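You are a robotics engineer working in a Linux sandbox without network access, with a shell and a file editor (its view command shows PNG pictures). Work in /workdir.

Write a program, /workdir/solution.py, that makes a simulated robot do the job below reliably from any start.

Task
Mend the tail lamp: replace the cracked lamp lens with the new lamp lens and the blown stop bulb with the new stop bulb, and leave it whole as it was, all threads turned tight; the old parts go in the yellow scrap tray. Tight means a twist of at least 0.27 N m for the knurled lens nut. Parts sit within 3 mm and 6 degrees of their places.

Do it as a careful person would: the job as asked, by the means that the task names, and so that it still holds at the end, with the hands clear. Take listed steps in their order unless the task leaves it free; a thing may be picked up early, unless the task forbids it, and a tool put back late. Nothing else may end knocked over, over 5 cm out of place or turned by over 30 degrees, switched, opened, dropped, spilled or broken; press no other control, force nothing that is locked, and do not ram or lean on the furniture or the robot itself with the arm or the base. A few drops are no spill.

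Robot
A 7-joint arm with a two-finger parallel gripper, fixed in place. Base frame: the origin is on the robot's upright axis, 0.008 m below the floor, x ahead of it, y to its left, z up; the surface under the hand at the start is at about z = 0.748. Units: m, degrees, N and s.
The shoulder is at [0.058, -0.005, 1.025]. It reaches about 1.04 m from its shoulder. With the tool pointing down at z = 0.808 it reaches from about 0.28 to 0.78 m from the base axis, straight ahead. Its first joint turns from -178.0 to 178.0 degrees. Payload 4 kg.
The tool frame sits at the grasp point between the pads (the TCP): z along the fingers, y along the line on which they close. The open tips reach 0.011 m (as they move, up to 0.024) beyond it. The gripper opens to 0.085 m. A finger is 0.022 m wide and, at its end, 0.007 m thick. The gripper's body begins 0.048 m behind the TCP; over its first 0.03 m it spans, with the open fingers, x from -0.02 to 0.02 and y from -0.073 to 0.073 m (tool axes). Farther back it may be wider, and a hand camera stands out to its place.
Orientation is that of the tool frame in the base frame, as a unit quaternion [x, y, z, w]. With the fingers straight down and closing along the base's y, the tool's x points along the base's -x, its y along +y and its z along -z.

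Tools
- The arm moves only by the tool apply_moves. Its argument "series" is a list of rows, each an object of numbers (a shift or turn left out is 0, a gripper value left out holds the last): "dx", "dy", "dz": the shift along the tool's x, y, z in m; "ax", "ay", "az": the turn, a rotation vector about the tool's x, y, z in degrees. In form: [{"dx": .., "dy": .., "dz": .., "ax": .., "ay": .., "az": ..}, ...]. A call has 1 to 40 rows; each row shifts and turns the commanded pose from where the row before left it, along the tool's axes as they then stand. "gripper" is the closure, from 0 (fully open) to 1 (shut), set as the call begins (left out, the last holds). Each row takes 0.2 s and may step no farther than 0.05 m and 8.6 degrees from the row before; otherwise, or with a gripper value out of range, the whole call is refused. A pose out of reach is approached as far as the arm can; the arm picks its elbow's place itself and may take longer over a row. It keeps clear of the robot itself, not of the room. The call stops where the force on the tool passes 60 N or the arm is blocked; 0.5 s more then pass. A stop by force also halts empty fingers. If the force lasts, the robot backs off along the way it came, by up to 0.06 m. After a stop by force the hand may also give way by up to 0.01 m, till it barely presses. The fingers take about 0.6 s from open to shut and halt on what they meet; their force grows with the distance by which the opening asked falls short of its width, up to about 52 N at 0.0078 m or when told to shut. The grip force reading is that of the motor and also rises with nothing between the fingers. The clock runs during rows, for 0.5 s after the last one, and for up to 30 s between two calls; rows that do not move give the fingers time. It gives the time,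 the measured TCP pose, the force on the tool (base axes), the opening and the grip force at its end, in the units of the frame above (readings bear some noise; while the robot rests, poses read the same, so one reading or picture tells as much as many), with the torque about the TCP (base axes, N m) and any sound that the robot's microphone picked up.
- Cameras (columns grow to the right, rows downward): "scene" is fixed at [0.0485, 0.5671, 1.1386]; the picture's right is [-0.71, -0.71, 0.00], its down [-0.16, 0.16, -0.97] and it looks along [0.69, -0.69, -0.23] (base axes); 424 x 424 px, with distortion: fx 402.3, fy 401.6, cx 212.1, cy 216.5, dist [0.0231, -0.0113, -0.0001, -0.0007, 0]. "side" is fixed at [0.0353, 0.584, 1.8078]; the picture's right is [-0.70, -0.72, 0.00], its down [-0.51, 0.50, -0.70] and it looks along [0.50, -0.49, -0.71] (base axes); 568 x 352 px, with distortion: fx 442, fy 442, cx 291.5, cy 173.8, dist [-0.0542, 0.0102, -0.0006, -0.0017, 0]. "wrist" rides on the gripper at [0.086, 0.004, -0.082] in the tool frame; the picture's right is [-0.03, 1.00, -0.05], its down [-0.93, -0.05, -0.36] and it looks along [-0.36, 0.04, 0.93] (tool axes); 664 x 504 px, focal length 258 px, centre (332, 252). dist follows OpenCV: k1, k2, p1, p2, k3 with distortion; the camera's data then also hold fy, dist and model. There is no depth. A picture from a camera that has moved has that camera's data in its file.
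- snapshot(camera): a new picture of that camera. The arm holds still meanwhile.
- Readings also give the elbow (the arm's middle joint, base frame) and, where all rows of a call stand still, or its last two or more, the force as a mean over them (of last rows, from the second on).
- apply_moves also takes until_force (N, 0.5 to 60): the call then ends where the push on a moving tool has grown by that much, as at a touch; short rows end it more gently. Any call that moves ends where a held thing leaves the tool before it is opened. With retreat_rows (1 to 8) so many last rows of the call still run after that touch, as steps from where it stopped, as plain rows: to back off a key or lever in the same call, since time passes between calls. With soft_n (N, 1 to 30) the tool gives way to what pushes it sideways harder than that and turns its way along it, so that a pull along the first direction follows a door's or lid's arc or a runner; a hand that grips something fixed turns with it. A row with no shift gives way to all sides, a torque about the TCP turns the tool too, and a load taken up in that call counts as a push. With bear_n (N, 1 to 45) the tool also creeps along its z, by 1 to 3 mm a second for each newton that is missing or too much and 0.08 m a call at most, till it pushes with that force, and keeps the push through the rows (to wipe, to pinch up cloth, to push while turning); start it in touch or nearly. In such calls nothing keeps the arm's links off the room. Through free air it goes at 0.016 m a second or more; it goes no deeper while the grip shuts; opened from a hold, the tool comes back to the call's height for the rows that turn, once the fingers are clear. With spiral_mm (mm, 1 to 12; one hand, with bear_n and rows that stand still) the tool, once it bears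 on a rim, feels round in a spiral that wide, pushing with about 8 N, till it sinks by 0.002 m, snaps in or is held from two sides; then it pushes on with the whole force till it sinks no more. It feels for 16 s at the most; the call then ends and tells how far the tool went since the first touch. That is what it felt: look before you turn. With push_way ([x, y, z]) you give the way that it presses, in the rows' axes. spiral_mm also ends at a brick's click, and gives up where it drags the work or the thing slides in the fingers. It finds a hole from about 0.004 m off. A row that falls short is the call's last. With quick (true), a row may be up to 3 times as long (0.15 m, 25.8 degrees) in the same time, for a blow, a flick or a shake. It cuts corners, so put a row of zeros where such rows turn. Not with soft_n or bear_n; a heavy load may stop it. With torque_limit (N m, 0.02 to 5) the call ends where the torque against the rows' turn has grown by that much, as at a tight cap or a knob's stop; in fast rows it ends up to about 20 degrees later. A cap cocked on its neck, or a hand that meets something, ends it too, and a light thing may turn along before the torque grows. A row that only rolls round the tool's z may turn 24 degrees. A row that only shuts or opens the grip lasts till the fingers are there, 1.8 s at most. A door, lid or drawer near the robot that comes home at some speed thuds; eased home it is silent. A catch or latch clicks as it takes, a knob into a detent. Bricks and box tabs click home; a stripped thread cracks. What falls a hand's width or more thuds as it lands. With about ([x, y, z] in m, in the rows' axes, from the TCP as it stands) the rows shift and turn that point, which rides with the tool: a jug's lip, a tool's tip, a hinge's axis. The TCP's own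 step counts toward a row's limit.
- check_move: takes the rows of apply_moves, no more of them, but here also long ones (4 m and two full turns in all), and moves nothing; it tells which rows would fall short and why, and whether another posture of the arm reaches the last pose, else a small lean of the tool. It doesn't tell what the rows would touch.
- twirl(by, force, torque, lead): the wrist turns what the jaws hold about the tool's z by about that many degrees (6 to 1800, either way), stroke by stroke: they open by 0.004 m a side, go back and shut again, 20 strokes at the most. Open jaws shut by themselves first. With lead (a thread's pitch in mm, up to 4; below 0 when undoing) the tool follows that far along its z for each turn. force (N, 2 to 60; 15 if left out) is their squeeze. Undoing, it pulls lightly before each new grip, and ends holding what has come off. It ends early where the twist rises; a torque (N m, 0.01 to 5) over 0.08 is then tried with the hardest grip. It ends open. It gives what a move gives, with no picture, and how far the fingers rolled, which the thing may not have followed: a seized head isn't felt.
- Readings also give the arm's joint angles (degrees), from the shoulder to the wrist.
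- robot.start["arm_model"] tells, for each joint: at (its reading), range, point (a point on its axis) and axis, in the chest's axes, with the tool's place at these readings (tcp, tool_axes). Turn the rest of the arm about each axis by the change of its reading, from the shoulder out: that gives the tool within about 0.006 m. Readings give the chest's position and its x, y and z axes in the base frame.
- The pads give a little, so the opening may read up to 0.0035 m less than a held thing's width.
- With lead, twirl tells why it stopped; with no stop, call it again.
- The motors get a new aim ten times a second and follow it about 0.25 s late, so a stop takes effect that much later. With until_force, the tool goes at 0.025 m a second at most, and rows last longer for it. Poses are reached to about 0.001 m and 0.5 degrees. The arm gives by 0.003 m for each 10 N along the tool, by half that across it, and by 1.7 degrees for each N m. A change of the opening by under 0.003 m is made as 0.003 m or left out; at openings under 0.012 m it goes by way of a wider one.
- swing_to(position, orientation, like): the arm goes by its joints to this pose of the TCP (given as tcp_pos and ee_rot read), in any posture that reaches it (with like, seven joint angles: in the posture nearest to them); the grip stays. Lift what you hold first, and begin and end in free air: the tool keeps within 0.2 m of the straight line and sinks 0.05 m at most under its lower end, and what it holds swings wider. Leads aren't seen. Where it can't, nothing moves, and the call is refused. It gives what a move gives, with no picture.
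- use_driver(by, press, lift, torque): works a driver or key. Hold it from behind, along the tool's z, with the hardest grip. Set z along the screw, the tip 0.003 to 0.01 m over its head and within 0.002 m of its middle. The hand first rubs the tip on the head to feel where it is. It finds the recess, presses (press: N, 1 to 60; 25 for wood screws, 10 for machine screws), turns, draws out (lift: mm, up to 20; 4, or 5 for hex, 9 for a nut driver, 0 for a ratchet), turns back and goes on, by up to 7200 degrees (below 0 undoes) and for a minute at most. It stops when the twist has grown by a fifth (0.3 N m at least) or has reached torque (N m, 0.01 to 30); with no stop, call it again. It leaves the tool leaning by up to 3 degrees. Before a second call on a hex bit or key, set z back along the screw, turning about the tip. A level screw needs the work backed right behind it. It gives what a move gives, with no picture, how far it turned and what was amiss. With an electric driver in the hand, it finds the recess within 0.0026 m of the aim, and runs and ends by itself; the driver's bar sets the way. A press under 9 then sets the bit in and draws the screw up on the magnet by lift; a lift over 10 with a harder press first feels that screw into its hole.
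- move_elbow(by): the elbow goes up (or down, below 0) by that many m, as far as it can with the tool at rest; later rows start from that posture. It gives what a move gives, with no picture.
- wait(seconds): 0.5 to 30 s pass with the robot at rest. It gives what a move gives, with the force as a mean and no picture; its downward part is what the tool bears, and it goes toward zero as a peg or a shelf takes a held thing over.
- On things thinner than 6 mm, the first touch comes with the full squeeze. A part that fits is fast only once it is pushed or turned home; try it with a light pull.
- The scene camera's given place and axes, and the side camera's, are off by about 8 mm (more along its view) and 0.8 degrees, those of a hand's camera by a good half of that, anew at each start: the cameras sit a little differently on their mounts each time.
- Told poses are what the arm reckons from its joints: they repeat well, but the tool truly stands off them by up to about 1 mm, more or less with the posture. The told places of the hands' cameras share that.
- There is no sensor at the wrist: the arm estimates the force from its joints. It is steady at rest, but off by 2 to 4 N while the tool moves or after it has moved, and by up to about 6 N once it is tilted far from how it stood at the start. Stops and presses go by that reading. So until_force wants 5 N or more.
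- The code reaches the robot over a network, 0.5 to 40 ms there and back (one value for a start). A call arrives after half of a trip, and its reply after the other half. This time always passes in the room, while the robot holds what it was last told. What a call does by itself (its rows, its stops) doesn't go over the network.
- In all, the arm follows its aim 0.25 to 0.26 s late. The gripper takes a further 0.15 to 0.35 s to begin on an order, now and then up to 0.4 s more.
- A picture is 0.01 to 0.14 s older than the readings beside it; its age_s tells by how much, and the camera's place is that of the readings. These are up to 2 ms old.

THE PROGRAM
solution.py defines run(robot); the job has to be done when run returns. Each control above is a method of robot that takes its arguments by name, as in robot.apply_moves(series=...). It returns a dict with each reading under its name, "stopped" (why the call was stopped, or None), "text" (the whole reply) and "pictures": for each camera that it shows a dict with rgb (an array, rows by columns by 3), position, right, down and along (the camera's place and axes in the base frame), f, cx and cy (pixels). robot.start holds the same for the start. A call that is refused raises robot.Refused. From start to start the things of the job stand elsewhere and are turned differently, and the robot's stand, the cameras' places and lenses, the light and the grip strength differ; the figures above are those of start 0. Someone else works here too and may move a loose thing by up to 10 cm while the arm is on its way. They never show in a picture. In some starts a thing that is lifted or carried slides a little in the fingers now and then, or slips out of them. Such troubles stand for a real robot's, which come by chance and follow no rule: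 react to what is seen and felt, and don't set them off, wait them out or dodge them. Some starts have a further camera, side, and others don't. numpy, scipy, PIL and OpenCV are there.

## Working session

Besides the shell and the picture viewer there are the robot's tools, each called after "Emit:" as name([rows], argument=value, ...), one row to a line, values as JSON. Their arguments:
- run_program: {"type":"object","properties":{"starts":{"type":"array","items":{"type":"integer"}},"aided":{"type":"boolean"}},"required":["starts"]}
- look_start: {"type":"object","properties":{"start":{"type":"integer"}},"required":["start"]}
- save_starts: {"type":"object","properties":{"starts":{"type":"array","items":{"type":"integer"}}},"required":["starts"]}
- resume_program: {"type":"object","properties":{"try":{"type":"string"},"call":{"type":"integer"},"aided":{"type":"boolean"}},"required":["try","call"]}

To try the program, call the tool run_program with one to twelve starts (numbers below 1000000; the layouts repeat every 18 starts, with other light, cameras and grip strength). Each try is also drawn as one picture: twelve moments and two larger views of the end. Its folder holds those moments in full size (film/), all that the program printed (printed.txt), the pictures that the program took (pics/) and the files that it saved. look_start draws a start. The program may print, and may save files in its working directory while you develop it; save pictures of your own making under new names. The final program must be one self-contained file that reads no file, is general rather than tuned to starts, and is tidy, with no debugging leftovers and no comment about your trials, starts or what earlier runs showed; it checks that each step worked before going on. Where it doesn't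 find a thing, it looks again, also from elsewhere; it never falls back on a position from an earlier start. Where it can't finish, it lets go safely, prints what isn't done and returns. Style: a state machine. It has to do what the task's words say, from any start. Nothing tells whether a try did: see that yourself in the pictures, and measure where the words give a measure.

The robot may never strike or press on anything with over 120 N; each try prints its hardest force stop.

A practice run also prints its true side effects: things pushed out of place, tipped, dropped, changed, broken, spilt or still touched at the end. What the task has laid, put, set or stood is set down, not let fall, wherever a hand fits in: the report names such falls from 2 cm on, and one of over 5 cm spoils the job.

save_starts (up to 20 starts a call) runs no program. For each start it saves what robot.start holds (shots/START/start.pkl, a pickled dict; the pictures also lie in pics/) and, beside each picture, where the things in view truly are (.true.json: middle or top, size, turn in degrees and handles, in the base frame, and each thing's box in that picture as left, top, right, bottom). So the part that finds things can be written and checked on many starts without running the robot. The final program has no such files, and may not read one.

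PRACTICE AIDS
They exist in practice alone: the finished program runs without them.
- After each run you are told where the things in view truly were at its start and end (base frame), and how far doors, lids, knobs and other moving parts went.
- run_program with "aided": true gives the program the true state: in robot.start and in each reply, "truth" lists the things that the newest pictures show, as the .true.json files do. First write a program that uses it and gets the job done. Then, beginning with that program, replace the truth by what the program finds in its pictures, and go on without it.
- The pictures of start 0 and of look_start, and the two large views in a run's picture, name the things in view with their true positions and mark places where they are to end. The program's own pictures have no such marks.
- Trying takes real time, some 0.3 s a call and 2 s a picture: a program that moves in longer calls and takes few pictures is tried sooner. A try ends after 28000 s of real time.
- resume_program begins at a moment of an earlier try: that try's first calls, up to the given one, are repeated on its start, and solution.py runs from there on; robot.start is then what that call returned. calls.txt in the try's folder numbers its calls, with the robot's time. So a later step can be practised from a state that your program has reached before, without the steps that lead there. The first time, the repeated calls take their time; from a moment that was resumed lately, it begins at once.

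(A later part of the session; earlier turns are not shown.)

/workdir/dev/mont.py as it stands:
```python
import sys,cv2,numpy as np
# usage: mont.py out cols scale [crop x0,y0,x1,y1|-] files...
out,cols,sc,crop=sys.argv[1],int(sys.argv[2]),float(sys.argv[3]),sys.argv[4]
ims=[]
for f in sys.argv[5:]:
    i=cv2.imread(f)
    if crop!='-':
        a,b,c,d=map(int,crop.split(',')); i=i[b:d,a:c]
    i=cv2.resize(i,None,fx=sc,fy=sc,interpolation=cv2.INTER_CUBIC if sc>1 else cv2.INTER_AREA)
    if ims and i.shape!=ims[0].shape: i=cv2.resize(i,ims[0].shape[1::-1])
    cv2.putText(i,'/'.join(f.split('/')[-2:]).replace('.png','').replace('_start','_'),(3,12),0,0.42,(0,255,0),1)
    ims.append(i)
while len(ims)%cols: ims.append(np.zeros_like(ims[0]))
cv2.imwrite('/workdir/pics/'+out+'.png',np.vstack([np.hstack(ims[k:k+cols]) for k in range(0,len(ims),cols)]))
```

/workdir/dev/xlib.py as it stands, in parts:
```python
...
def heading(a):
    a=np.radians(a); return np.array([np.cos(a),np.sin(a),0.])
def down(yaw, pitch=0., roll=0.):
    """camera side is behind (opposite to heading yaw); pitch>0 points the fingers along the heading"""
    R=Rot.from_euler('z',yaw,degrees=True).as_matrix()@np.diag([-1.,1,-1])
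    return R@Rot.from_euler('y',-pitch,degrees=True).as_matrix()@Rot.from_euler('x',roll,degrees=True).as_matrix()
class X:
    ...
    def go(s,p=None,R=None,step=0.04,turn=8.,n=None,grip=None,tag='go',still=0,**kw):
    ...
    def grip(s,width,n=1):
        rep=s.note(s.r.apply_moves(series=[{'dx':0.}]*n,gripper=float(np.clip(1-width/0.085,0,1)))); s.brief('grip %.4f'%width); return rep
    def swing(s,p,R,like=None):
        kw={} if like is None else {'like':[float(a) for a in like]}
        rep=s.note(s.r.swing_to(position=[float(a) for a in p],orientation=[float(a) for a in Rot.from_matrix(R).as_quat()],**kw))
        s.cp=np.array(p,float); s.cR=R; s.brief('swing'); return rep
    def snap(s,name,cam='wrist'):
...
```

Emit:
resume_program(try="005_start0", call=70, aided=true)

```text
start 0: the program ran to its end; ended at 285 s after 23 calls; force stops 0; side effects: lamp bulb blown is still touched; picture: runs/006_start0/film.png
truly, at the start (base frame, m): new lamp lens middle [0.73, 0.198, 0.773], turned 142.0 degrees; new stop bulb middle [0.535, -0.002, 0.759], turned -139.0 degrees; knurled lens nut middle [0.713, -0.003, 0.84], turned -76.0 degrees; cracked lamp lens middle [0.713, -0.003, 0.806], turned -76.0 degrees; yellow scrap tray top [0.796, -0.263, 0.753], turned -80.0 degrees; bulb holder block middle [0.62, 0.277, 0.772], turned -122.0 degrees
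truly, at the end (base frame, m): new lamp lens middle [0.73, 0.198, 0.773], turned 142.0 degrees; new stop bulb middle [0.535, -0.002, 0.759], turned -139.0 degrees; amber flasher bulb middle [0.722, -0.036, 0.806], turned -76.0 degrees; knurled lens nut middle [0.626, -0.15, 0.758], turned 89.0 degrees; cracked lamp lens middle [0.56, -0.299, 0.773], turned -80.0 degrees; blown stop bulb middle [0.718, -0.028, 0.868], turned -76.0 degrees; yellow scrap tray top [0.796, -0.263, 0.753], turned -80.0 degrees; yellow scrap tray middle [0.796, -0.263, 0.764], turned -80.0 degrees; leaflet middle [0.941, 0.146, 0.88], turned -76.0 degrees; bulb holder block middle [0.62, 0.277, 0.772], turned -122.0 degrees
] err [ 0.2 -1.1 -0.2] [-0.05 -0.25  0.22] F [-1.0, 0.5, 0.8] T [-0.08, -0.16, 0.06] w 0.0232 17.3 q [-1.8, 57.6, -10.9, 54.4, 10.0, 68.5, 96.5] ['mean force: [-0.99, 0.37, 0.68]']
go t 274.9 p [0.7053, 0.0292, 0.8297] err [ 0.2 -0.8 -0.3] [-0.05 -0.25  0.22] F [-0.9, 0.9, 1.2] T [-0.12, -0.17, 0.04] w 0.0232 17.2 q [-1.8, 57.5, -11.0, 54.4, 10.0, 68.7, 96.5] ['mean force: [-0.93, 0.97, 1.09]']
go t 276.0 p [0.7054, 0.0292, 0.8309] err [ 0.3 -0.8 -0.1] [-0.05 -0.25  0.22] F [-0.4, 0.4, 0.9] T [-0.05, -0.11, 0.03] w 0.0232 17.3 q [-1.8, 57.5, -11.0, 54.3, 10.0, 68.8, 96.5] ['mean force: [-0.38, 0.45, 1.02]']
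go t 277.1 p [0.7054, 0.0291, 0.832] err [ 0.3 -0.9  0. ] [-0.05 -0.25  0.22] F [-0.2, -0.2, 0.7] T [0.04, -0.11, 0.01] w 0.0232 17.7 q [-1.8, 57.4, -11.0, 54.2, 10.0, 68.9, 96.5] ['mean force: [-0.22, -0.12, 0.79]']
go t 278.2 p [0.7054, 0.0291, 0.8329] err [ 0.3 -0.9 -0.1] [-0.05 -0.25  0.22] F [0.0, 0.2, 0.2] T [0.03, -0.11, 0.0] w 0.0232 17.2 q [-1.8, 57.4, -11.0, 54.1, 10.0, 69.0, 96.5] ['mean force: [-0.15, 0.06, 0.35]']
go t 279.3 p [0.7054, 0.0291, 0.8339] err [ 0.3 -0.9 -0.1] [-0.05 -0.25  0.22] F [0.5, 1.2, -0.6] T [-0.17, -0.02, 0.02] w 0.0232 16.8 q [-1.8, 57.3, -11.0, 54.1, 10.0, 69.2, 96.5] ['mean force: [0.42, 0.91, -0.38]']
go t 280.4 p [0.7056, 0.0291, 0.835] err [ 0.5 -0.9  0. ] [-0.05 -0.25  0.22] F [0.6, 0.2, 0.2] T [-0.05, 0.0, -0.01] w 0.0232 16.9 q [-1.8, 57.3, -11.0, 54.0, 10.0, 69.3, 96.5] ['mean force: [0.45, 0.42, 0.14]']
go t 281.5 p [0.7055, 0.0291, 0.8359] err [ 0.4 -0.9 -0.1] [-0.05 -0.25  0.22] F [-0.4, 0.0, 0.6] T [-0.02, -0.16, -0.01] w 0.0232 16.9 q [-1.8, 57.2, -11.0, 53.9, 10.0, 69.4, 96.5] ['mean force: [0.0, 0.03, 0.51]']
{'name': 'blown stop bulb', 'centre': [0.705, 0.03, 0.818], 'size': [0.024, 0.024, 0.038], 'yaw': -76.0, 'tilt': 1, 'foot_top_z': [0.798, 0.837]}
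go t 283.3 p [0.7046, 0.0298, 0.8855] err [-0.5 -0.2 -0.5] [-0.05 -0.25  0.29] F [0.6, 1.0, 1.2] T [-0.27, -0.04, -0.04] w 0.0232 17.2 q [-1.7, 54.5, -11.4, 50.3, 9.6, 75.8, 96.9] []
{'name': 'blown stop bulb', 'centre': [0.704, 0.031, 0.867], 'size': [0.024, 0.024, 0.038], 'yaw': -76.0, 'tilt': 1, 'foot_top_z': [0.848, 0.887]}
go t 285.2 p [0.719, -0.0289, 0.8859] err [-0.6 -0.7 -0.1] [-0.05 -0.25  0.22] F [-0.2, 1.1, 0.2] T [-0.22, 0.13, -0.02] w 0.0232 16.6 q [-6.4, 57.1, -11.5, 44.7, 9.9, 78.7, 102.4] []
{'name': 'blown stop bulb', 'centre': [0.718, -0.028, 0.868], 'size': [0.024, 0.024, 0.038], 'yaw': -76.0, 'tilt': 5, 'foot_top_z': [0.848, 0.888]}
```

```bash
cd /workdir/runs/006*; sed -e 's/ q \[[^]]*\]//' printed.txt | head -12; python3 ../../dev/mont.py b 2 3 170,130,500,410 x_d1.png x_d3.png x_d4.png x_d5.png; tail -1 calls.txt
```

```text
go t 263.6 p [0.7052, 0.029, 0.88] err [ 0.1 -1.   0. ] [-0.05 -0.25  0.22] F [0.0, 0.4, 0.7] T [-0.09, -0.01, 0.09] w 0.0451 0.1 []
go t 265.3 p [0.7055, 0.0292, 0.8237] err [ 0.4 -0.8 -0.3] [-0.07 -0.09  0.22] F [0.2, 0.4, 0.3] T [0.02, -0.03, 0.2] w 0.0451 0.1 []
grip 0.0210 t 266.7 p [0.7053, 0.0291, 0.8237] err [ 0.2 -0.9 -0.3] [-0.05 -0.25  0.22] F [0.0, 0.2, 1.1] T [0.04, -0.02, 0.17] w 0.0232 17.2 ['mean force: [-0.05, 0.33, 0.91]']
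go t 268.6 p [0.7053, 0.0291, 0.8238] err [ 0.2 -0.9 -1.2] [-0.05 -0.25  0.22] F [0.9, 0.4, -1.1] T [0.02, -0.06, 0.17] w 0.0232 17.1 ['mean force: [0.73, 0.38, 0.55]']
go t 269.7 p [0.7053, 0.0291, 0.8238] err [ 0.2 -0.9 -2.2] [-0.05 -0.25  0.22] F [1.0, 0.5, -4.3] T [0.0, -0.04, 0.17] w 0.0232 17.8 ['mean force: [1.17, 0.45, -3.77]']
go t 270.8 p [0.7053, 0.0291, 0.8238] err [ 0.2 -0.9 -3.2] [-0.05 -0.25  0.22] F [0.9, 0.4, -6.9] T [0.02, -0.05, 0.17] w 0.0232 17.1 ['mean force: [1.06, 0.46, -6.68]']
go t 272.6 p [0.7054, 0.0291, 0.828] err [ 0.3 -0.9  0. ] [-0.05 -0.25  0.22] F [-1.0, -0.1, 0.5] T [-0.02, -0.18, 0.08] w 0.0232 17.5 ['mean force: [-0.86, -0.71, 0.73]', 'heard: pop']
go t 273.8 p [0.7053, 0.0289, 0.8288] err [ 0.2 -1.1 -0.2] [-0.05 -0.25  0.22] F [-1.0, 0.5, 0.8] T [-0.08, -0.16, 0.06] w 0.0232 17.3 ['mean force: [-0.99, 0.37, 0.68]']
go t 274.9 p [0.7053, 0.0292, 0.8297] err [ 0.2 -0.8 -0.3] [-0.05 -0.25  0.22] F [-0.9, 0.9, 1.2] T [-0.12, -0.17, 0.04] w 0.0232 17.2 ['mean force: [-0.93, 0.97, 1.09]']
go t 276.0 p [0.7054, 0.0292, 0.8309] err [ 0.3 -0.8 -0.1] [-0.05 -0.25  0.22] F [-0.4, 0.4, 0.9] T [-0.05, -0.11, 0.03] w 0.0232 17.3 ['mean force: [-0.38, 0.45, 1.02]']
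go t 277.1 p [0.7054, 0.0291, 0.832] err [ 0.3 -0.9  0. ] [-0.05 -0.25  0.22] F [-0.2, -0.2, 0.7] T [0.04, -0.11, 0.01] w 0.0232 17.7 ['mean force: [-0.22, -0.12, 0.79]']
go t 278.2 p [0.7054, 0.0291, 0.8329] err [ 0.3 -0.9 -0.1] [-0.05 -0.25  0.22] F [0.0, 0.2, 0.2] T [0.03, -0.11, 0.0] w 0.0232 17.2 ['mean force: [-0.15, 0.06, 0.35]']
93 285.2 s snapshot
```

View /workdir/pics/b.png

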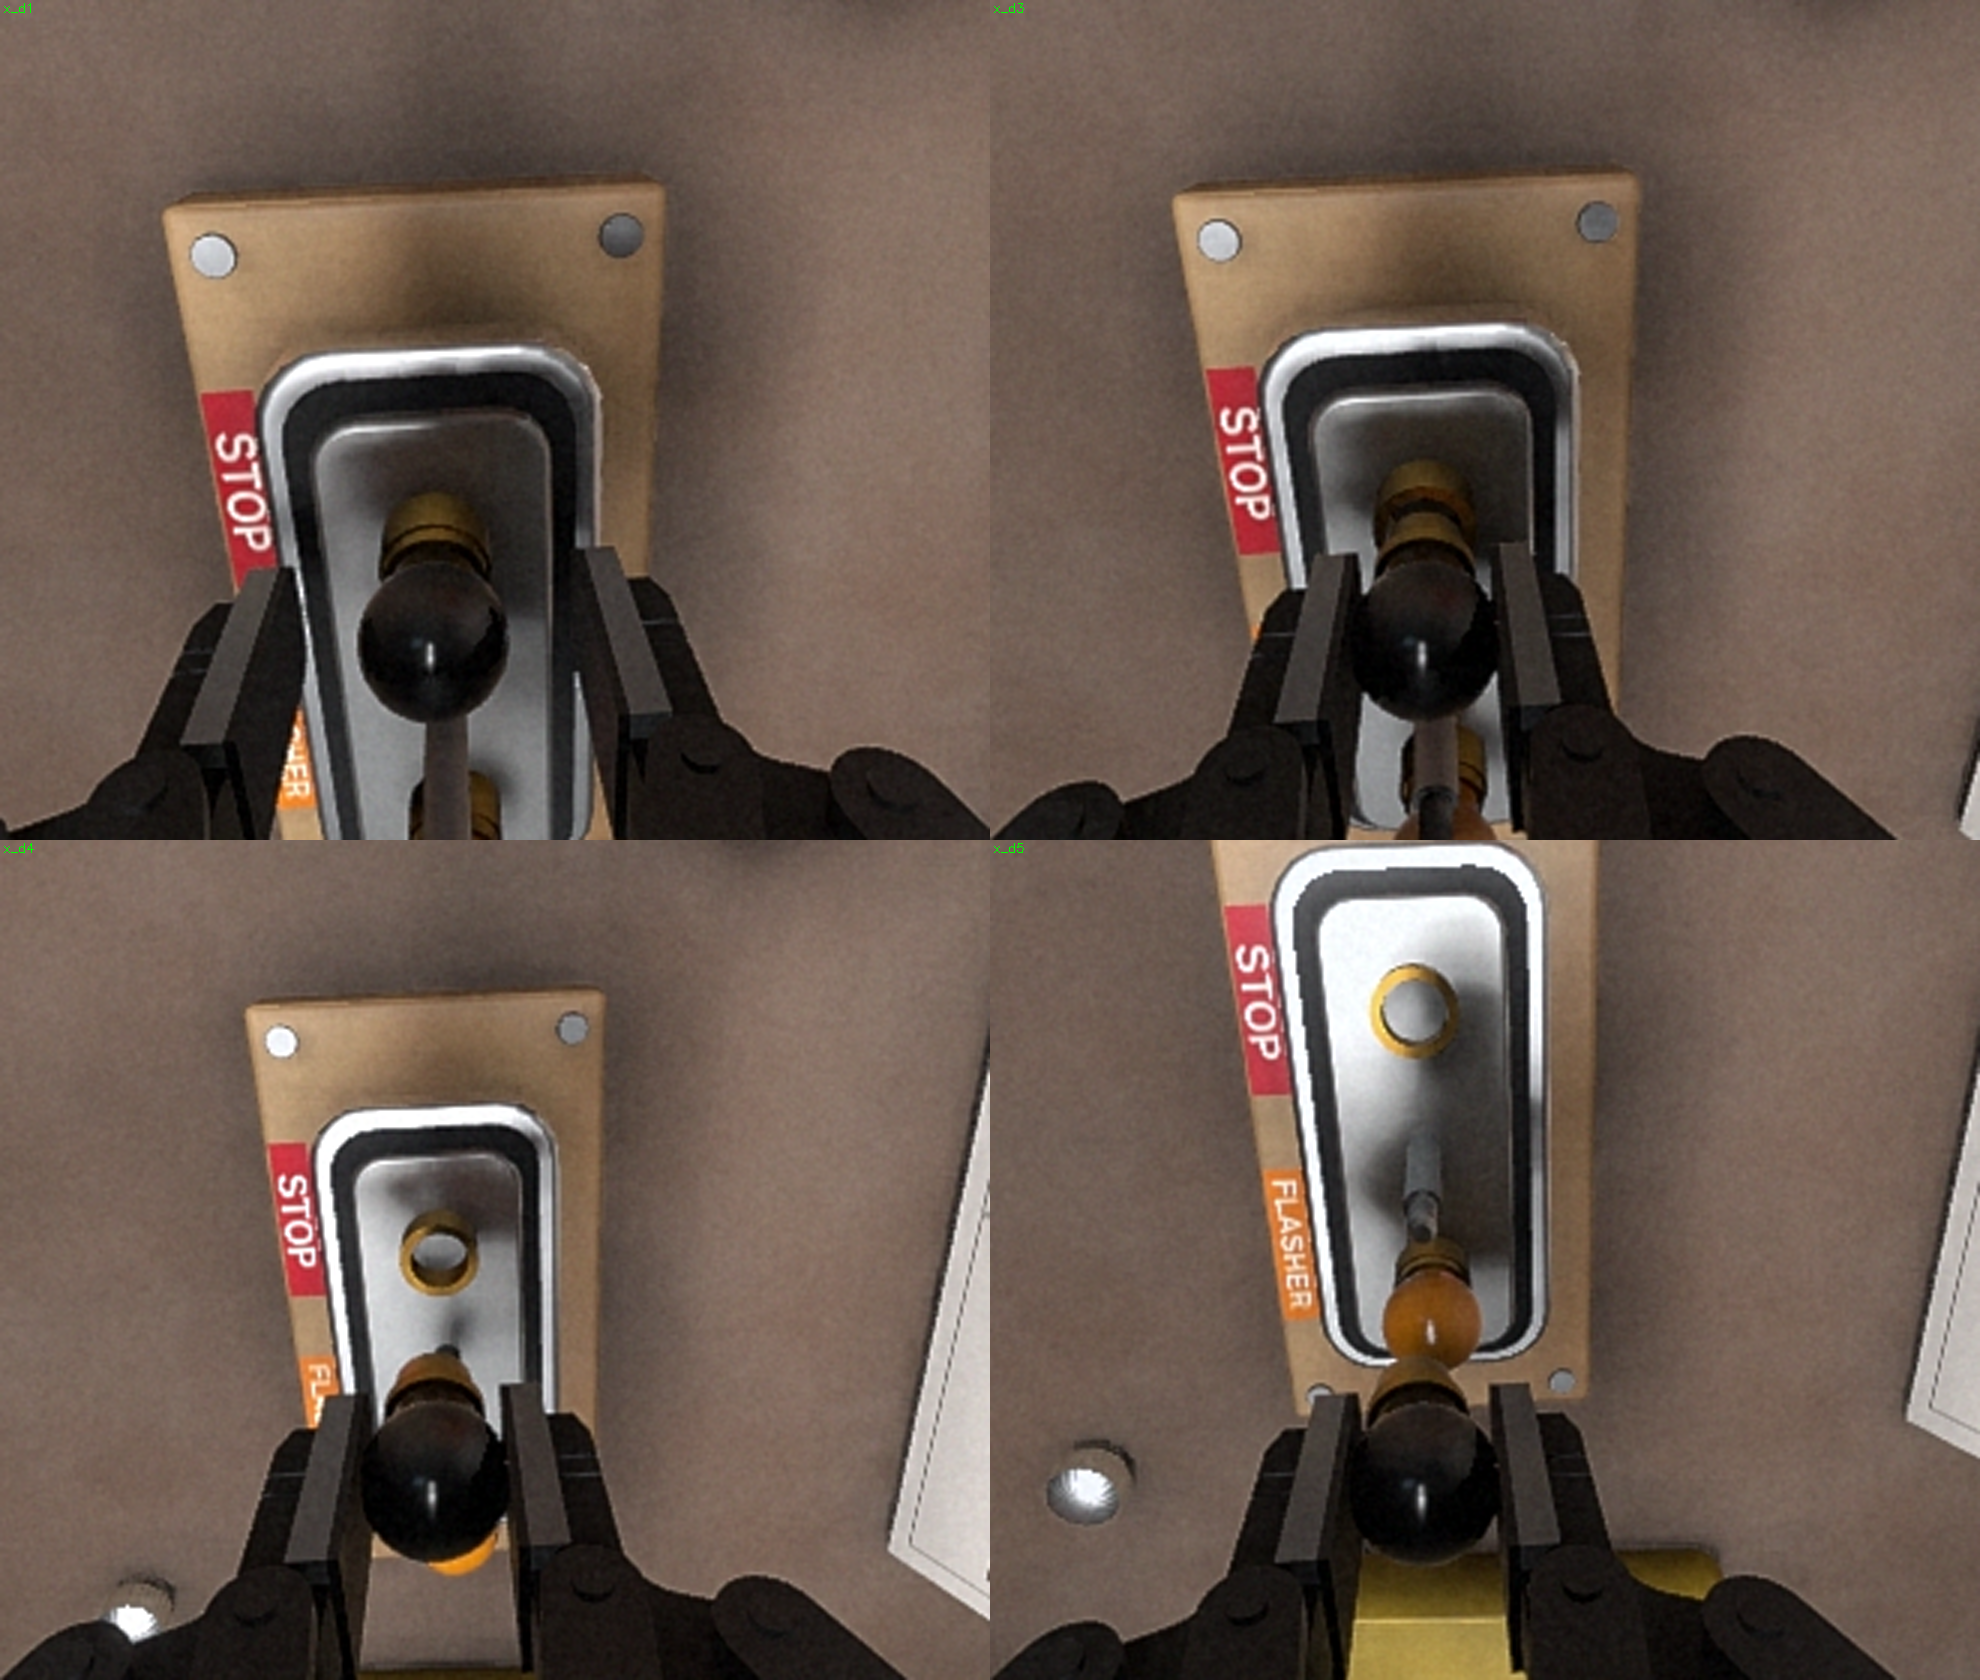

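```bash
cd /workdir; python3 - <<'E'
import pickle,numpy as np
p=pickle.load(open('runs/003_start0/x_bulb1.pkl','rb'))
def bp(u,v,z):
    d=p['along']+p['right']*(u-p['cx'])/p['f']+p['down']*(v-p['cy'])/p['f']
    return p['position']+d*(z-p['position'][2])/d[2]
a=bp(282.5,308,0.756); b=bp(330.5,310.75,0.760); print(a,b,np.degrees(np.arctan2(*(a-b)[1::-1])),np.linalg.norm(a-b))
E
cat > dev/e5.py <<'E'
def run(robot):
    x=X(robot)
    T=x.truth
    yaw=14; top=0.831; table=0.748
    f=heading(yaw); l=heading(yaw+90); c=np.array([0.7133,-0.003,0]); s=c+0.034*l
    x.go(x.cp+0.03*Z)
    q=np.array([0.76,-0.21,0]); R=down(-60,15)
    x.go(q+0.88*Z,R); x.go(q+0.83*Z); x.go(q+0.78*Z,step=0.002,until_force=5)
    x.grip(0.035); x.go(q+0.88*Z); x.snap('e0'); print(T['blown stop bulb'])
    h=-81.; d=heading(h)
    b=np.array([0.535,-0.002,0.760])-0.007*d
    th=50
    R=down(h+180,-th)
    off=np.array([-0.003,0,0.016])
    p=b-R@off
    x.swing(p+0.12*Z,R,like=[-20,50,0,90,-60,80,-60]); x.grip(0.045); x.snap('e1')
    x.go(p+0.02*Z); x.snap('e2')
    x.go(p,step=0.003,until_force=6); x.snap('e3')
    x.grip(0.021); x.snap('e4'); print(T['new stop bulb'])
    x.go(p+0.14*Z); x.snap('e5'); print(T['new stop bulb'])
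    R=down(yaw-90,81-th)
    p=s+0.813*Z-R@off
    x.swing(p+0.09*Z,R,like=[0,50,0,50,0,80,104]); x.snap('e6'); print(T['new stop bulb'],x.p+x.R@off)
    x.go(p+0.015*Z,step=0.02); x.snap('e7'); x.snap('e7s','scene'); print(T['new stop bulb'],x.p+x.R@off)
E
cat dev/xlib.py dev/e5.py > solution.py
```

```text
[ 0.53577699 -0.02252923  0.756     ] [0.53017455 0.0041976  0.76      ] -78.16115581380888 0.02759910747976614
```

```bash
cd /workdir; sed -i 's/h=-81\./h=-78./' dev/e5.py; cat dev/xlib.py dev/e5.py > solution.py
```

```text
(no output)
```

Emit:
resume_program(try="006_start0", call=93, aided=true)

```text
start 0: the program ran to its end; ended at 328 s after 23 calls; force stops 0; side effects: lamp bulb new is still touched; picture: runs/007_start0/film.png
truly, at the start (base frame, m): new lamp lens middle [0.73, 0.198, 0.773], turned 142.0 degrees; new stop bulb middle [0.535, -0.002, 0.759], turned -139.0 degrees; knurled lens nut middle [0.713, -0.003, 0.84], turned -76.0 degrees; cracked lamp lens middle [0.713, -0.003, 0.806], turned -76.0 degrees; yellow scrap tray top [0.796, -0.263, 0.753], turned -80.0 degrees; bulb holder block middle [0.62, 0.277, 0.772], turned -122.0 degrees
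truly, at the end (base frame, m): new lamp lens middle [0.73, 0.198, 0.773], turned 142.0 degrees; new stop bulb middle [0.706, 0.03, 0.82], turned 89.0 degrees; amber flasher bulb middle [0.722, -0.036, 0.806], turned -76.0 degrees; knurled lens nut middle [0.626, -0.15, 0.758], turned 89.0 degrees; cracked lamp lens middle [0.56, -0.299, 0.773], turned -80.0 degrees; blown stop bulb middle [0.765, -0.22, 0.772], turned -61.0 degrees; yellow scrap tray top [0.796, -0.263, 0.753], turned -80.0 degrees; leaflet middle [0.941, 0.146, 0.88], turned -76.0 degrees; bulb holder block middle [0.62, 0.277, 0.772], turned -122.0 degrees; yellow scrap tray middle [0.796, -0.263, 0.764], turned -80.0 degrees
94, 0.7, 2.7]']
go t 296.8 p [0.7592, -0.2104, 0.8804] err [-0.8 -0.4  0.4] [ 0.1  -0.06  0.01] F [1.2, 0.8, 1.1] T [-0.07, 0.13, -0.08] w 0.0347 0.0 q [-15.0, 60.6, -9.3, 39.6, 20.4, 71.1, 125.9] []
{'name': 'blown stop bulb', 'centre': [0.765, -0.22, 0.772], 'size': [0.024, 0.024, 0.038], 'yaw': -61.0, 'tilt': 0, 'foot_top_z': [0.753, 0.791]}
swing t 309.0 p [0.5314, 0.0152, 0.8926] err [0.  0.3 0. ] [-0.21 -0.06  0.02] F [3.3, 1.0, 0.9] T [0.3, -0.02, -0.45] w 0.0347 0.1 q [63.7, 55.8, 58.0, 98.3, 6.7, 51.5, -101.1] []
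grip 0.0450 t 310.1 p [0.5314, 0.0152, 0.8926] err [0.  0.3 0. ] [-0.21 -0.06  0.02] F [3.2, 1.0, 0.9] T [0.29, -0.02, -0.46] w 0.0448 0.1 q [63.7, 55.8, 58.0, 98.3, 6.7, 51.5, -101.1] ['mean force: [3.23, 0.98, 0.92]']
go t 311.2 p [0.5319, 0.0145, 0.7926] err [ 0.5 -0.4  0. ] [-0.4   0.03 -0.12] F [2.3, 1.2, 0.7] T [0.15, -0.16, -0.14] w 0.0448 0.1 q [60.8, 66.3, 51.9, 98.7, 3.1, 43.4, -107.1] []
go t 313.1 p [0.5314, 0.0155, 0.7726] err [0.  0.6 0. ] [-0.22  0.09 -0.05] F [2.1, 0.9, 1.6] T [0.23, -0.02, -0.28] w 0.0448 0.0 q [60.4, 68.4, 50.9, 98.4, 2.1, 42.1, -108.0] []
grip 0.0210 t 314.3 p [0.5315, 0.0154, 0.7729] err [0.1 0.5 0.3] [-0.22  0.09 -0.05] F [2.2, 1.2, 1.1] T [0.14, -0.03, -0.26] w 0.0224 5.6 q [60.4, 68.4, 50.9, 98.4, 2.1, 42.1, -108.0] ['mean force: [2.16, 1.14, 1.03]']
{'name': 'new stop bulb', 'centre': [0.535, -0.002, 0.759], 'size': [0.024, 0.024, 0.038], 'yaw': -138.0, 'tilt': 81, 'foot_top_z': [0.741, 0.776]}
go t 316.4 p [0.531, 0.0152, 0.9123] err [-0.4  0.3 -0.3] [-0.14  0.02 -0.01] F [2.6, 2.0, -0.5] T [-0.11, 0.05, -0.29] w 0.0224 5.6 q [63.9, 53.3, 58.5, 97.8, 8.3, 53.4, -100.6] []
{'name': 'new stop bulb', 'centre': [0.535, -0.002, 0.898], 'size': [0.024, 0.024, 0.038], 'yaw': -138.0, 'tilt': 81, 'foot_top_z': [0.881, 0.915]}
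swing t 326.3 p [0.7025, 0.0403, 0.915] err [ 0.  -0.2 -0.2] [ 0.11 -0.12  0.11] F [1.0, 1.4, 0.6] T [0.0, 0.01, -0.13] w 0.0224 5.6 q [23.4, 52.9, 13.9, 55.9, 20.8, 73.3, 82.8] []
{'name': 'new stop bulb', 'centre': [0.706, 0.029, 0.895], 'size': [0.024, 0.024, 0.038], 'yaw': 89.0, 'tilt': 1, 'foot_top_z': [0.876, 0.915]} [0.7052 0.0298 0.9028]
go t 327.6 p [0.7029, 0.0411, 0.8397] err [ 0.4  0.6 -0.5] [-0.08 -0.01 -0.  ] F [1.3, 1.1, 1.5] T [0.16, -0.11, -0.13] w 0.0224 5.4 q [23.7, 57.9, 13.7, 59.9, 21.4, 65.7, 78.4] []
{'name': 'new stop bulb', 'centre': [0.706, 0.03, 0.82], 'size': [0.024, 0.024, 0.038], 'yaw': 89.0, 'tilt': 1, 'foot_top_z': [0.801, 0.84]} [0.7055 0.0306 0.8275]
```

```bash
cd /workdir/runs/007*; cat printed.txt | head -12; python3 ../../dev/mont.py a 3 1 - x_e0.png x_e2.png x_e3.png x_e5.png x_e7.png x_e7s.png; tail -1 calls.txt
```

```text
go t 286.1 p [0.7194, -0.0291, 0.9159] err [0.2 0.  0.1] [0. 0. 0.] F [0.3, 0.4, 1.9] T [-0.1, 0.07, 0.05] w 0.0232 17.6 q [-6.2, 56.1, -11.6, 41.1, 9.7, 83.2, 102.8] []
go t 287.6 p [0.7601, -0.2098, 0.8791] err [ 0.1  0.2 -0.9] [ 0.28 -0.02  0.11] F [0.9, 2.1, 0.3] T [-0.19, -0.03, 0.01] w 0.0232 16.9 q [-14.9, 60.7, -9.1, 39.5, 20.1, 71.0, 126.1] []
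go t 289.2 p [0.7602, -0.2095, 0.8309] err [0.2 0.5 0.9] [ 0.03 -0.02 -0.06] F [0.8, 0.5, 1.3] T [-0.08, -0.02, -0.07] w 0.0232 17.3 q [-14.8, 63.0, -8.5, 43.6, 20.8, 64.9, 124.1] []
go t 294.6 p [0.7608, -0.2096, 0.7904] err [ 0.8  0.4 10.4] [ 0.03 -0.02 -0.06] F [0.9, 0.7, 2.8] T [0.2, -0.01, 0.09] w 0.0232 17.7 q [-14.8, 65.6, -8.1, 45.5, 21.3, 60.5, 122.8] ['stopped in row 24: the force on the tool changed by as much as was ask']
grip 0.0350 t 295.7 p [0.7608, -0.2096, 0.7903] err [ 0.   0.  -0.1] [0. 0. 0.] F [0.9, 0.7, 2.6] T [0.21, -0.04, 0.08] w 0.0347 0.1 q [-14.8, 65.6, -8.1, 45.5, 21.3, 60.5, 122.8] ['mean force: [0.94, 0.7, 2.7]']
go t 296.8 p [0.7592, -0.2104, 0.8804] err [-0.8 -0.4  0.4] [ 0.1  -0.06  0.01] F [1.2, 0.8, 1.1] T [-0.07, 0.13, -0.08] w 0.0347 0.0 q [-15.0, 60.6, -9.3, 39.6, 20.4, 71.1, 125.9] []
{'name': 'blown stop bulb', 'centre': [0.765, -0.22, 0.772], 'size': [0.024, 0.024, 0.038], 'yaw': -61.0, 'tilt': 0, 'foot_top_z': [0.753, 0.791]}
swing t 309.0 p [0.5314, 0.0152, 0.8926] err [0.  0.3 0. ] [-0.21 -0.06  0.02] F [3.3, 1.0, 0.9] T [0.3, -0.02, -0.45] w 0.0347 0.1 q [63.7, 55.8, 58.0, 98.3, 6.7, 51.5, -101.1] []
grip 0.0450 t 310.1 p [0.5314, 0.0152, 0.8926] err [0.  0.3 0. ] [-0.21 -0.06  0.02] F [3.2, 1.0, 0.9] T [0.29, -0.02, -0.46] w 0.0448 0.1 q [63.7, 55.8, 58.0, 98.3, 6.7, 51.5, -101.1] ['mean force: [3.23, 0.98, 0.92]']
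go t 311.2 p [0.5319, 0.0145, 0.7926] err [ 0.5 -0.4  0. ] [-0.4   0.03 -0.12] F [2.3, 1.2, 0.7] T [0.15, -0.16, -0.14] w 0.0448 0.1 q [60.8, 66.3, 51.9, 98.7, 3.1, 43.4, -107.1] []
go t 313.1 p [0.5314, 0.0155, 0.7726] err [0.  0.6 0. ] [-0.22  0.09 -0.05] F [2.1, 0.9, 1.6] T [0.23, -0.02, -0.28] w 0.0448 0.0 q [60.4, 68.4, 50.9, 98.4, 2.1, 42.1, -108.0] []
grip 0.0210 t 314.3 p [0.5315, 0.0154, 0.7729] err [0.1 0.5 0.3] [-0.22  0.09 -0.05] F [2.2, 1.2, 1.1] T [0.14, -0.03, -0.26] w 0.0224 5.6 q [60.4, 68.4, 50.9, 98.4, 2.1, 42.1, -108.0] ['mean force: [2.16, 1.14, 1.03]']
116 327.7 s snapshot
```

View /workdir/pics/a.png

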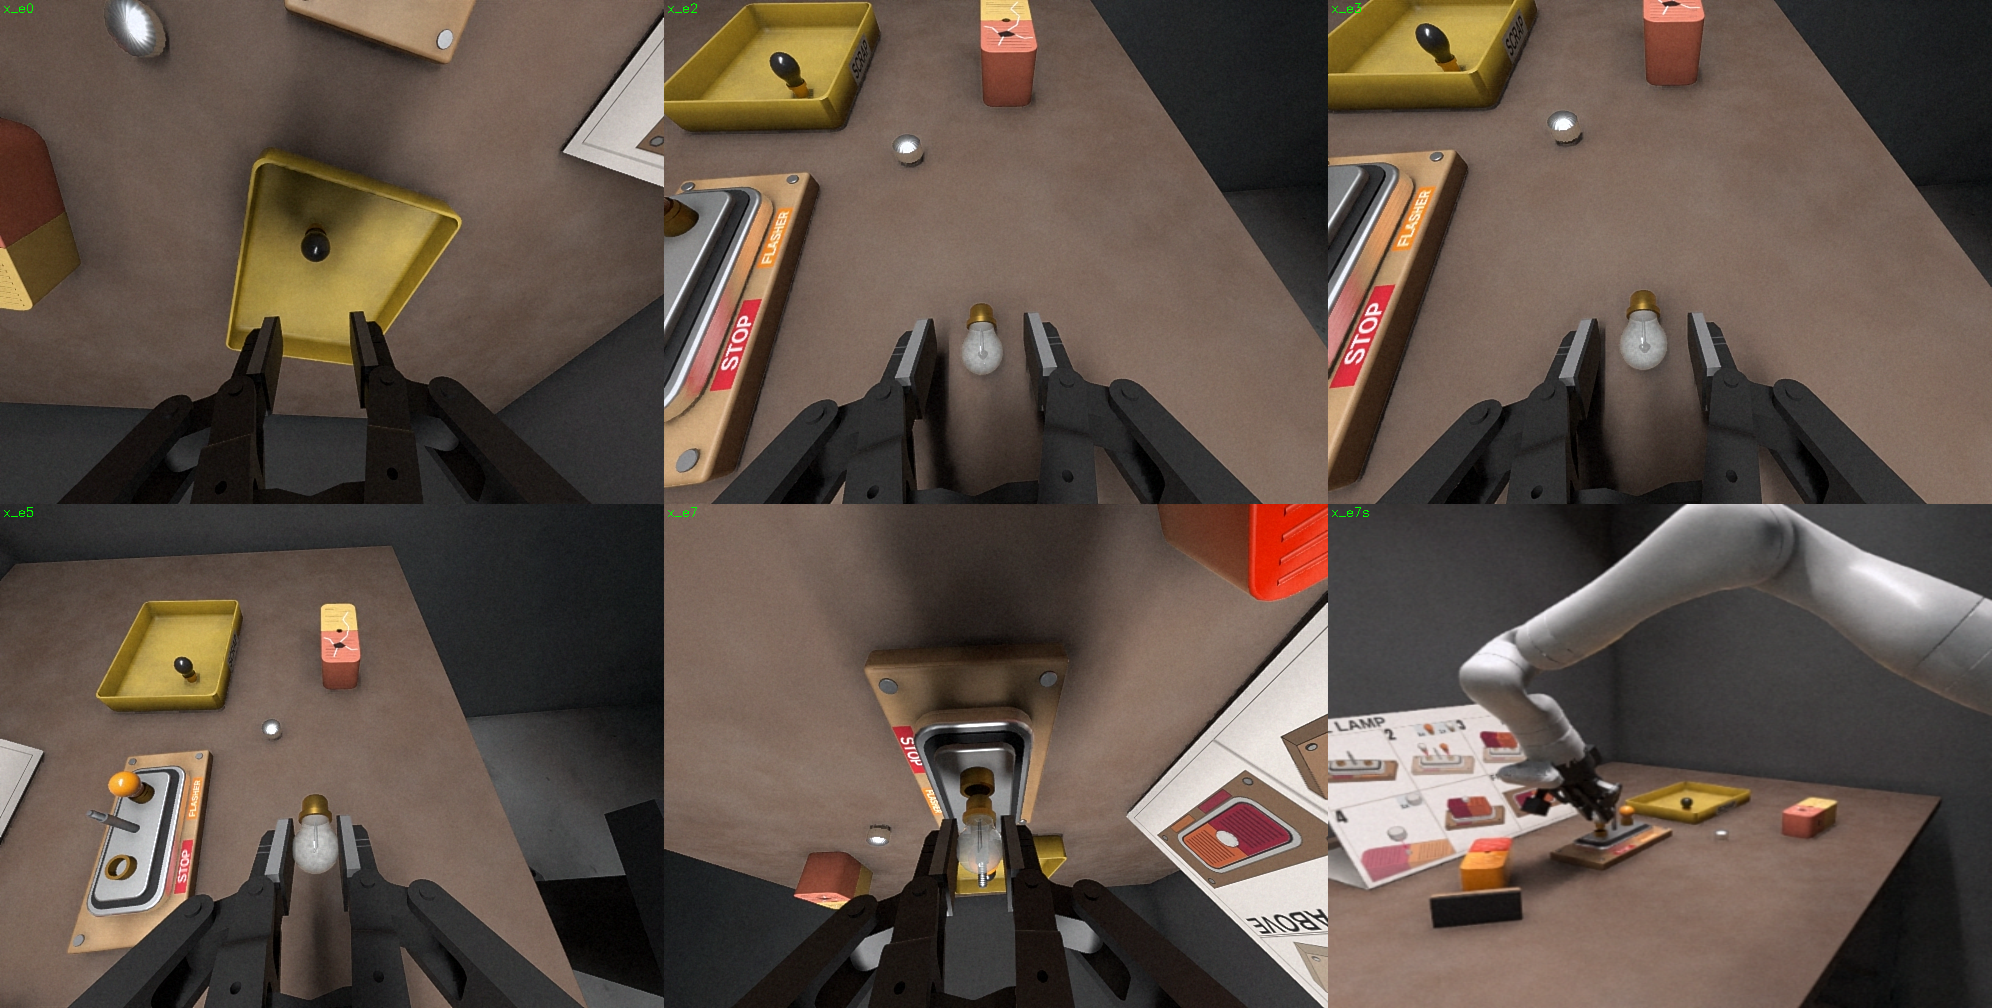

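```bash
cd /workdir; cat > dev/e6.py <<'E'
def run(robot):
    x=X(robot)
    T=x.truth
    yaw=14; top=0.831; table=0.748
    f=heading(yaw); l=heading(yaw+90); c=np.array([0.7133,-0.003,0]); s=c+0.034*l
    x.grip(0.018); x.snap('f0'); print(T['new stop bulb'])
    x.go(x.cp+[-0.0006,-0.0003,-0.004])
    for k in range(16):
        r=x.go(x.cp-0.001*Z)
        if r['force'][2]>14: break
    x.snap('f1'); print(T['new stop bulb'])
    for k in range(4): x.go(x.cp+0.001*Z)
    x.grip(0.04); x.go(x.cp+0.08*Z); x.snap('f2'); print(T['new stop bulb'])
    n=np.array([0.730,0.198,0])
    x.go(n+0.9*Z,down(142-180,0),grip=0.08); x.snap('f3')
    x.swing(n+0.9*Z,down(142,0),like=[16,60,0,30,0,90,-54]); x.snap('f4')
    x.go(n+0.84*Z); x.snap('f5'); x.go(n+0.794*Z,step=0.01); x.grip(0.047); x.snap('f6')
    x.go(n+0.93*Z); x.swing(c+0.93*Z,down(yaw-90),like=[0,50,0,50,0,80,104]); x.snap('f7'); print(T['new lamp lens'])
E
cat dev/xlib.py dev/e6.py > solution.py
```

```text
(no output)
```

Emit:
resume_program(try="007_start0", call=116, aided=true)

```text
start 0: the program ran to its end; ended at 372 s after 39 calls; force stops 0; side effects: lamp lens new is still touched; picture: runs/008_start0/film.png
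truly, at the start (base frame, m): new lamp lens middle [0.73, 0.198, 0.773], turned 142.0 degrees; new stop bulb middle [0.535, -0.002, 0.759], turned -139.0 degrees; knurled lens nut middle [0.713, -0.003, 0.84], turned -76.0 degrees; cracked lamp lens middle [0.713, -0.003, 0.806], turned -76.0 degrees; yellow scrap tray top [0.796, -0.263, 0.753], turned -80.0 degrees; bulb holder block middle [0.62, 0.277, 0.772], turned -122.0 degrees
truly, at the end (base frame, m): new lamp lens middle [0.713, -0.004, 0.91], turned -76.0 degrees; new stop bulb middle [0.705, 0.03, 0.807], turned 89.0 degrees; amber flasher bulb middle [0.722, -0.036, 0.806], turned -76.0 degrees; knurled lens nut middle [0.626, -0.15, 0.758], turned 89.0 degrees; cracked lamp lens middle [0.56, -0.299, 0.773], turned -80.0 degrees; blown stop bulb middle [0.765, -0.22, 0.772], turned -61.0 degrees; yellow scrap tray top [0.796, -0.263, 0.753], turned -80.0 degrees; leaflet middle [0.941, 0.146, 0.88], turned -76.0 degrees; yellow scrap tray middle [0.796, -0.263, 0.764], turned -80.0 degrees; bulb holder block middle [0.62, 0.277, 0.772], turned -122.0 degrees
] err [0.1 0.5 4.7] [-0.02  0.16 -0.04] F [-1.7, 4.6, 8.4] T [-0.12, 0.1, -0.07] w 0.0224 22.5 q [23.7, 58.9, 13.6, 60.6, 21.6, 64.3, 77.6] []
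go t 343.2 p [0.7022, 0.0412, 0.8266] err [0.1 0.5 3.7] [-0.02  0.16 -0.04] F [-1.0, 4.5, 7.0] T [-0.1, 0.07, -0.07] w 0.0224 23.0 q [23.7, 58.8, 13.6, 60.7, 21.6, 64.3, 77.6] []
go t 343.9 p [0.7022, 0.0411, 0.8267] err [0.1 0.4 2.8] [-0.02  0.16 -0.04] F [-0.5, 4.5, 5.8] T [-0.09, 0.05, -0.07] w 0.0224 23.2 q [23.7, 58.8, 13.6, 60.7, 21.6, 64.2, 77.7] []
grip 0.0400 t 345.5 p [0.702, 0.0411, 0.8267] err [-0.1  0.4  2.8] [-0.02  0.16 -0.04] F [1.7, 1.2, 0.8] T [-0.01, 0.12, -0.11] w 0.04 0.0 q [23.7, 58.8, 13.6, 60.6, 21.6, 64.4, 77.7] ['mean force: [1.23, 1.8, 1.04]']
go t 346.4 p [0.7017, 0.0397, 0.9028] err [-0.4 -1.  -1.1] [ 0.18  0.18 -0.06] F [0.5, 1.6, 0.3] T [-0.06, -0.13, -0.03] w 0.04 0.1 q [22.9, 53.6, 12.8, 56.7, 21.6, 72.4, 81.8] []
{'name': 'new stop bulb', 'centre': [0.705, 0.03, 0.807], 'size': [0.024, 0.024, 0.038], 'yaw': 89.0, 'tilt': 0, 'foot_top_z': [0.788, 0.826]}
go t 348.3 p [0.7299, 0.1969, 0.8992] err [-0.1 -1.1 -0.8] [-0.03  0.25 -0.17] F [-0.7, -0.1, 0.2] T [0.03, -0.2, 0.08] w 0.08 0.1 q [14.8, 66.8, -9.2, 20.6, 8.4, 93.1, 123.7] []
swing t 357.9 p [0.7305, 0.198, 0.8996] err [ 0.5  0.  -0.4] [ 0.    0.   -0.03] F [-1.2, 0.2, 1.4] T [-0.01, -0.15, 0.08] w 0.08 0.1 q [17.3, 66.1, 5.5, 21.3, -5.0, 92.7, -53.3] []
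go t 358.9 p [0.7302, 0.1986, 0.8398] err [ 0.2  0.6 -0.2] [ 0.    0.   -0.03] F [-0.1, 0.5, 1.8] T [0.01, -0.01, 0.07] w 0.08 0.0 q [17.6, 66.9, 5.4, 30.5, -5.0, 82.7, -52.9] []
go t 360.4 p [0.7302, 0.1984, 0.7936] err [ 0.2  0.4 -0.4] [ 0.    0.   -0.03] F [-0.6, 1.2, 1.1] T [-0.19, -0.04, 0.3] w 0.08 0.0 q [17.8, 68.9, 5.3, 34.4, -5.1, 76.8, -52.6] []
grip 0.0470 t 362.2 p [0.7302, 0.1983, 0.7937] err [ 0.2  0.3 -0.3] [ 0.    0.   -0.03] F [-1.2, 1.9, 0.6] T [-0.31, -0.12, 0.23] w 0.0512 19.9 q [17.8, 68.9, 5.3, 34.4, -5.1, 76.8, -52.7] ['mean force: [-0.47, 1.26, 1.01]']
go t 363.6 p [0.7301, 0.1984, 0.9293] err [ 0.1  0.4 -0.7] [-0.11  0.04  0.08] F [-0.1, 0.4, -0.2] T [-0.1, -0.01, 0.03] w 0.0512 20.5 q [16.9, 67.7, 5.7, 12.3, -5.3, 100.2, -53.7] []
swing t 372.3 p [0.7132, -0.0033, 0.9297] err [-0.1 -0.3 -0.3] [ 0.09 -0.07 -0.35] F [-0.5, 0.6, -2.0] T [-0.08, 0.0, 0.03] w 0.0512 20.3 q [1.3, 53.8, 5.3, 42.3, -4.4, 84.0, 106.0] []
{'name': 'new lamp lens', 'centre': [0.713, -0.004, 0.91], 'size': [0.125, 0.051, 0.05], 'yaw': -76.0, 'tilt': 0, 'foot_top_z': [0.885, 0.935]}
```

```bash
cd /workdir/runs/008*; sed -e 's/ q \[[^]]*\]//' -e 's/ T \[[^]]*\]//' printed.txt | head -30; python3 ../../dev/mont.py a 3 1 - x_f1.png x_f2.png x_f4.png x_f5.png x_f6.png x_f7.png; tail -1 calls.txt
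```

```text
grip 0.0180 t 328.8 p [0.7026, 0.041, 0.8397] err [-0.1  0.  -0.2] [0. 0. 0.] F [1.2, 1.0, 0.9] w 0.0224 22.5 ['mean force: [1.25, 0.97, 0.87]']
{'name': 'new stop bulb', 'centre': [0.706, 0.03, 0.82], 'size': [0.024, 0.024, 0.038], 'yaw': 89.0, 'tilt': 0, 'foot_top_z': [0.801, 0.839]}
go t 329.7 p [0.7021, 0.0404, 0.8351] err [ 0.  -0.3 -0.8] [-0.    0.18  0.02] F [1.6, -0.4, 1.1] w 0.0224 22.6 []
go t 330.4 p [0.7021, 0.0405, 0.8345] err [ 0.  -0.2 -0.4] [0. 0. 0.] F [2.2, 0.5, 0.6] w 0.0224 22.4 []
go t 331.1 p [0.702, 0.041, 0.8335] err [-0.1  0.3 -0.4] [0.02 0.02 0.07] F [1.9, 1.5, 1.4] w 0.0224 22.2 []
go t 331.8 p [0.7018, 0.0414, 0.8327] err [-0.3  0.7 -0.2] [0.09 0.11 0.05] F [1.5, 2.0, 0.6] w 0.0224 22.4 []
go t 332.6 p [0.7019, 0.0412, 0.8313] err [-0.2  0.5 -0.6] [0.17 0.04 0.07] F [1.9, 4.4, 0.1] w 0.0224 22.5 []
go t 333.3 p [0.702, 0.0411, 0.8307] err [-0.1  0.4 -0.2] [0.17 0.04 0.07] F [2.1, 3.8, 0.4] w 0.0224 22.5 []
go t 334.0 p [0.7021, 0.0412, 0.8299] err [0.  0.5 0. ] [0.24 0.13 0.05] F [2.2, 4.4, 0.5] w 0.0224 22.5 []
go t 334.7 p [0.702, 0.0411, 0.8291] err [-0.1  0.4  0.2] [0.24 0.13 0.05] F [1.6, 4.2, 0.8] w 0.0224 22.7 []
go t 335.4 p [0.702, 0.0408, 0.8276] err [-0.1  0.1 -0.3] [0.24 0.13 0.05] F [1.3, 4.1, 1.3] w 0.0224 21.5 []
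go t 336.1 p [0.7018, 0.0411, 0.827] err [-0.3  0.4  0.1] [0.24 0.13 0.05] F [1.0, 4.5, 1.4] w 0.0224 22.6 []
go t 336.8 p [0.7019, 0.0412, 0.8266] err [-0.2  0.5  0.7] [0.24 0.13 0.05] F [0.6, 4.5, 2.5] w 0.0224 22.5 []
go t 337.5 p [0.7019, 0.0412, 0.8265] err [-0.2  0.5  1.6] [ 0.11 -0.04  0.09] F [0.2, 4.5, 3.8] w 0.0224 22.5 []
go t 338.2 p [0.702, 0.0412, 0.8265] err [-0.1  0.5  2.6] [0.09 0.11 0.05] F [-0.5, 4.6, 5.3] w 0.0224 22.5 []
go t 338.9 p [0.702, 0.0412, 0.8265] err [-0.1  0.5  3.6] [0. 0. 0.] F [-1.0, 4.6, 6.9] w 0.0224 22.6 []
go t 339.6 p [0.7022, 0.0412, 0.8266] err [0.1 0.5 4.7] [0. 0. 0.] F [-1.5, 4.6, 8.3] w 0.0224 22.5 []
go t 340.4 p [0.7022, 0.0412, 0.8266] err [0.1 0.5 5.7] [0. 0. 0.] F [-2.2, 4.6, 9.7] w 0.0224 22.5 []
go t 341.1 p [0.7022, 0.0412, 0.8266] err [0.1 0.5 6.7] [-0.07 -0.09  0.02] F [-2.7, 4.8, 11.2] w 0.0224 22.1 []
{'name': 'new stop bulb', 'centre': [0.705, 0.03, 0.807], 'size': [0.024, 0.024, 0.038], 'yaw': 89.0, 'tilt': 1, 'foot_top_z': [0.788, 0.826]}
go t 341.8 p [0.7022, 0.0412, 0.8266] err [0.1 0.5 5.7] [-0.09  0.07 -0.02] F [-2.1, 4.6, 10.0] w 0.0224 22.4 []
go t 342.5 p [0.7022, 0.0412, 0.8266] err [0.1 0.5 4.7] [-0.02  0.16 -0.04] F [-1.7, 4.6, 8.4] w 0.0224 22.5 []
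go t 343.2 p [0.7022, 0.0412, 0.8266] err [0.1 0.5 3.7] [-0.02  0.16 -0.04] F [-1.0, 4.5, 7.0] w 0.0224 23.0 []
go t 343.9 p [0.7022, 0.0411, 0.8267] err [0.1 0.4 2.8] [-0.02  0.16 -0.04] F [-0.5, 4.5, 5.8] w 0.0224 23.2 []
grip 0.0400 t 345.5 p [0.702, 0.0411, 0.8267] err [-0.1  0.4  2.8] [-0.02  0.16 -0.04] F [1.7, 1.2, 0.8] w 0.04 0.0 ['mean force: [1.23, 1.8, 1.04]']
go t 346.4 p [0.7017, 0.0397, 0.9028] err [-0.4 -1.  -1.1] [ 0.18  0.18 -0.06] F [0.5, 1.6, 0.3] w 0.04 0.1 []
{'name': 'new stop bulb', 'centre': [0.705, 0.03, 0.807], 'size': [0.024, 0.024, 0.038], 'yaw': 89.0, 'tilt': 0, 'foot_top_z': [0.788, 0.826]}
go t 348.3 p [0.7299, 0.1969, 0.8992] err [-0.1 -1.1 -0.8] [-0.03  0.25 -0.17] F [-0.7, -0.1, 0.2] w 0.08 0.1 []
swing t 357.9 p [0.7305, 0.198, 0.8996] err [ 0.5  0.  -0.4] [ 0.    0.   -0.03] F [-1.2, 0.2, 1.4] w 0.08 0.1 []
go t 358.9 p [0.7302, 0.1986, 0.8398] err [ 0.2  0.6 -0.2] [ 0.    0.   -0.03] F [-0.1, 0.5, 1.8] w 0.08 0.0 []
155 372.3 s snapshot
```

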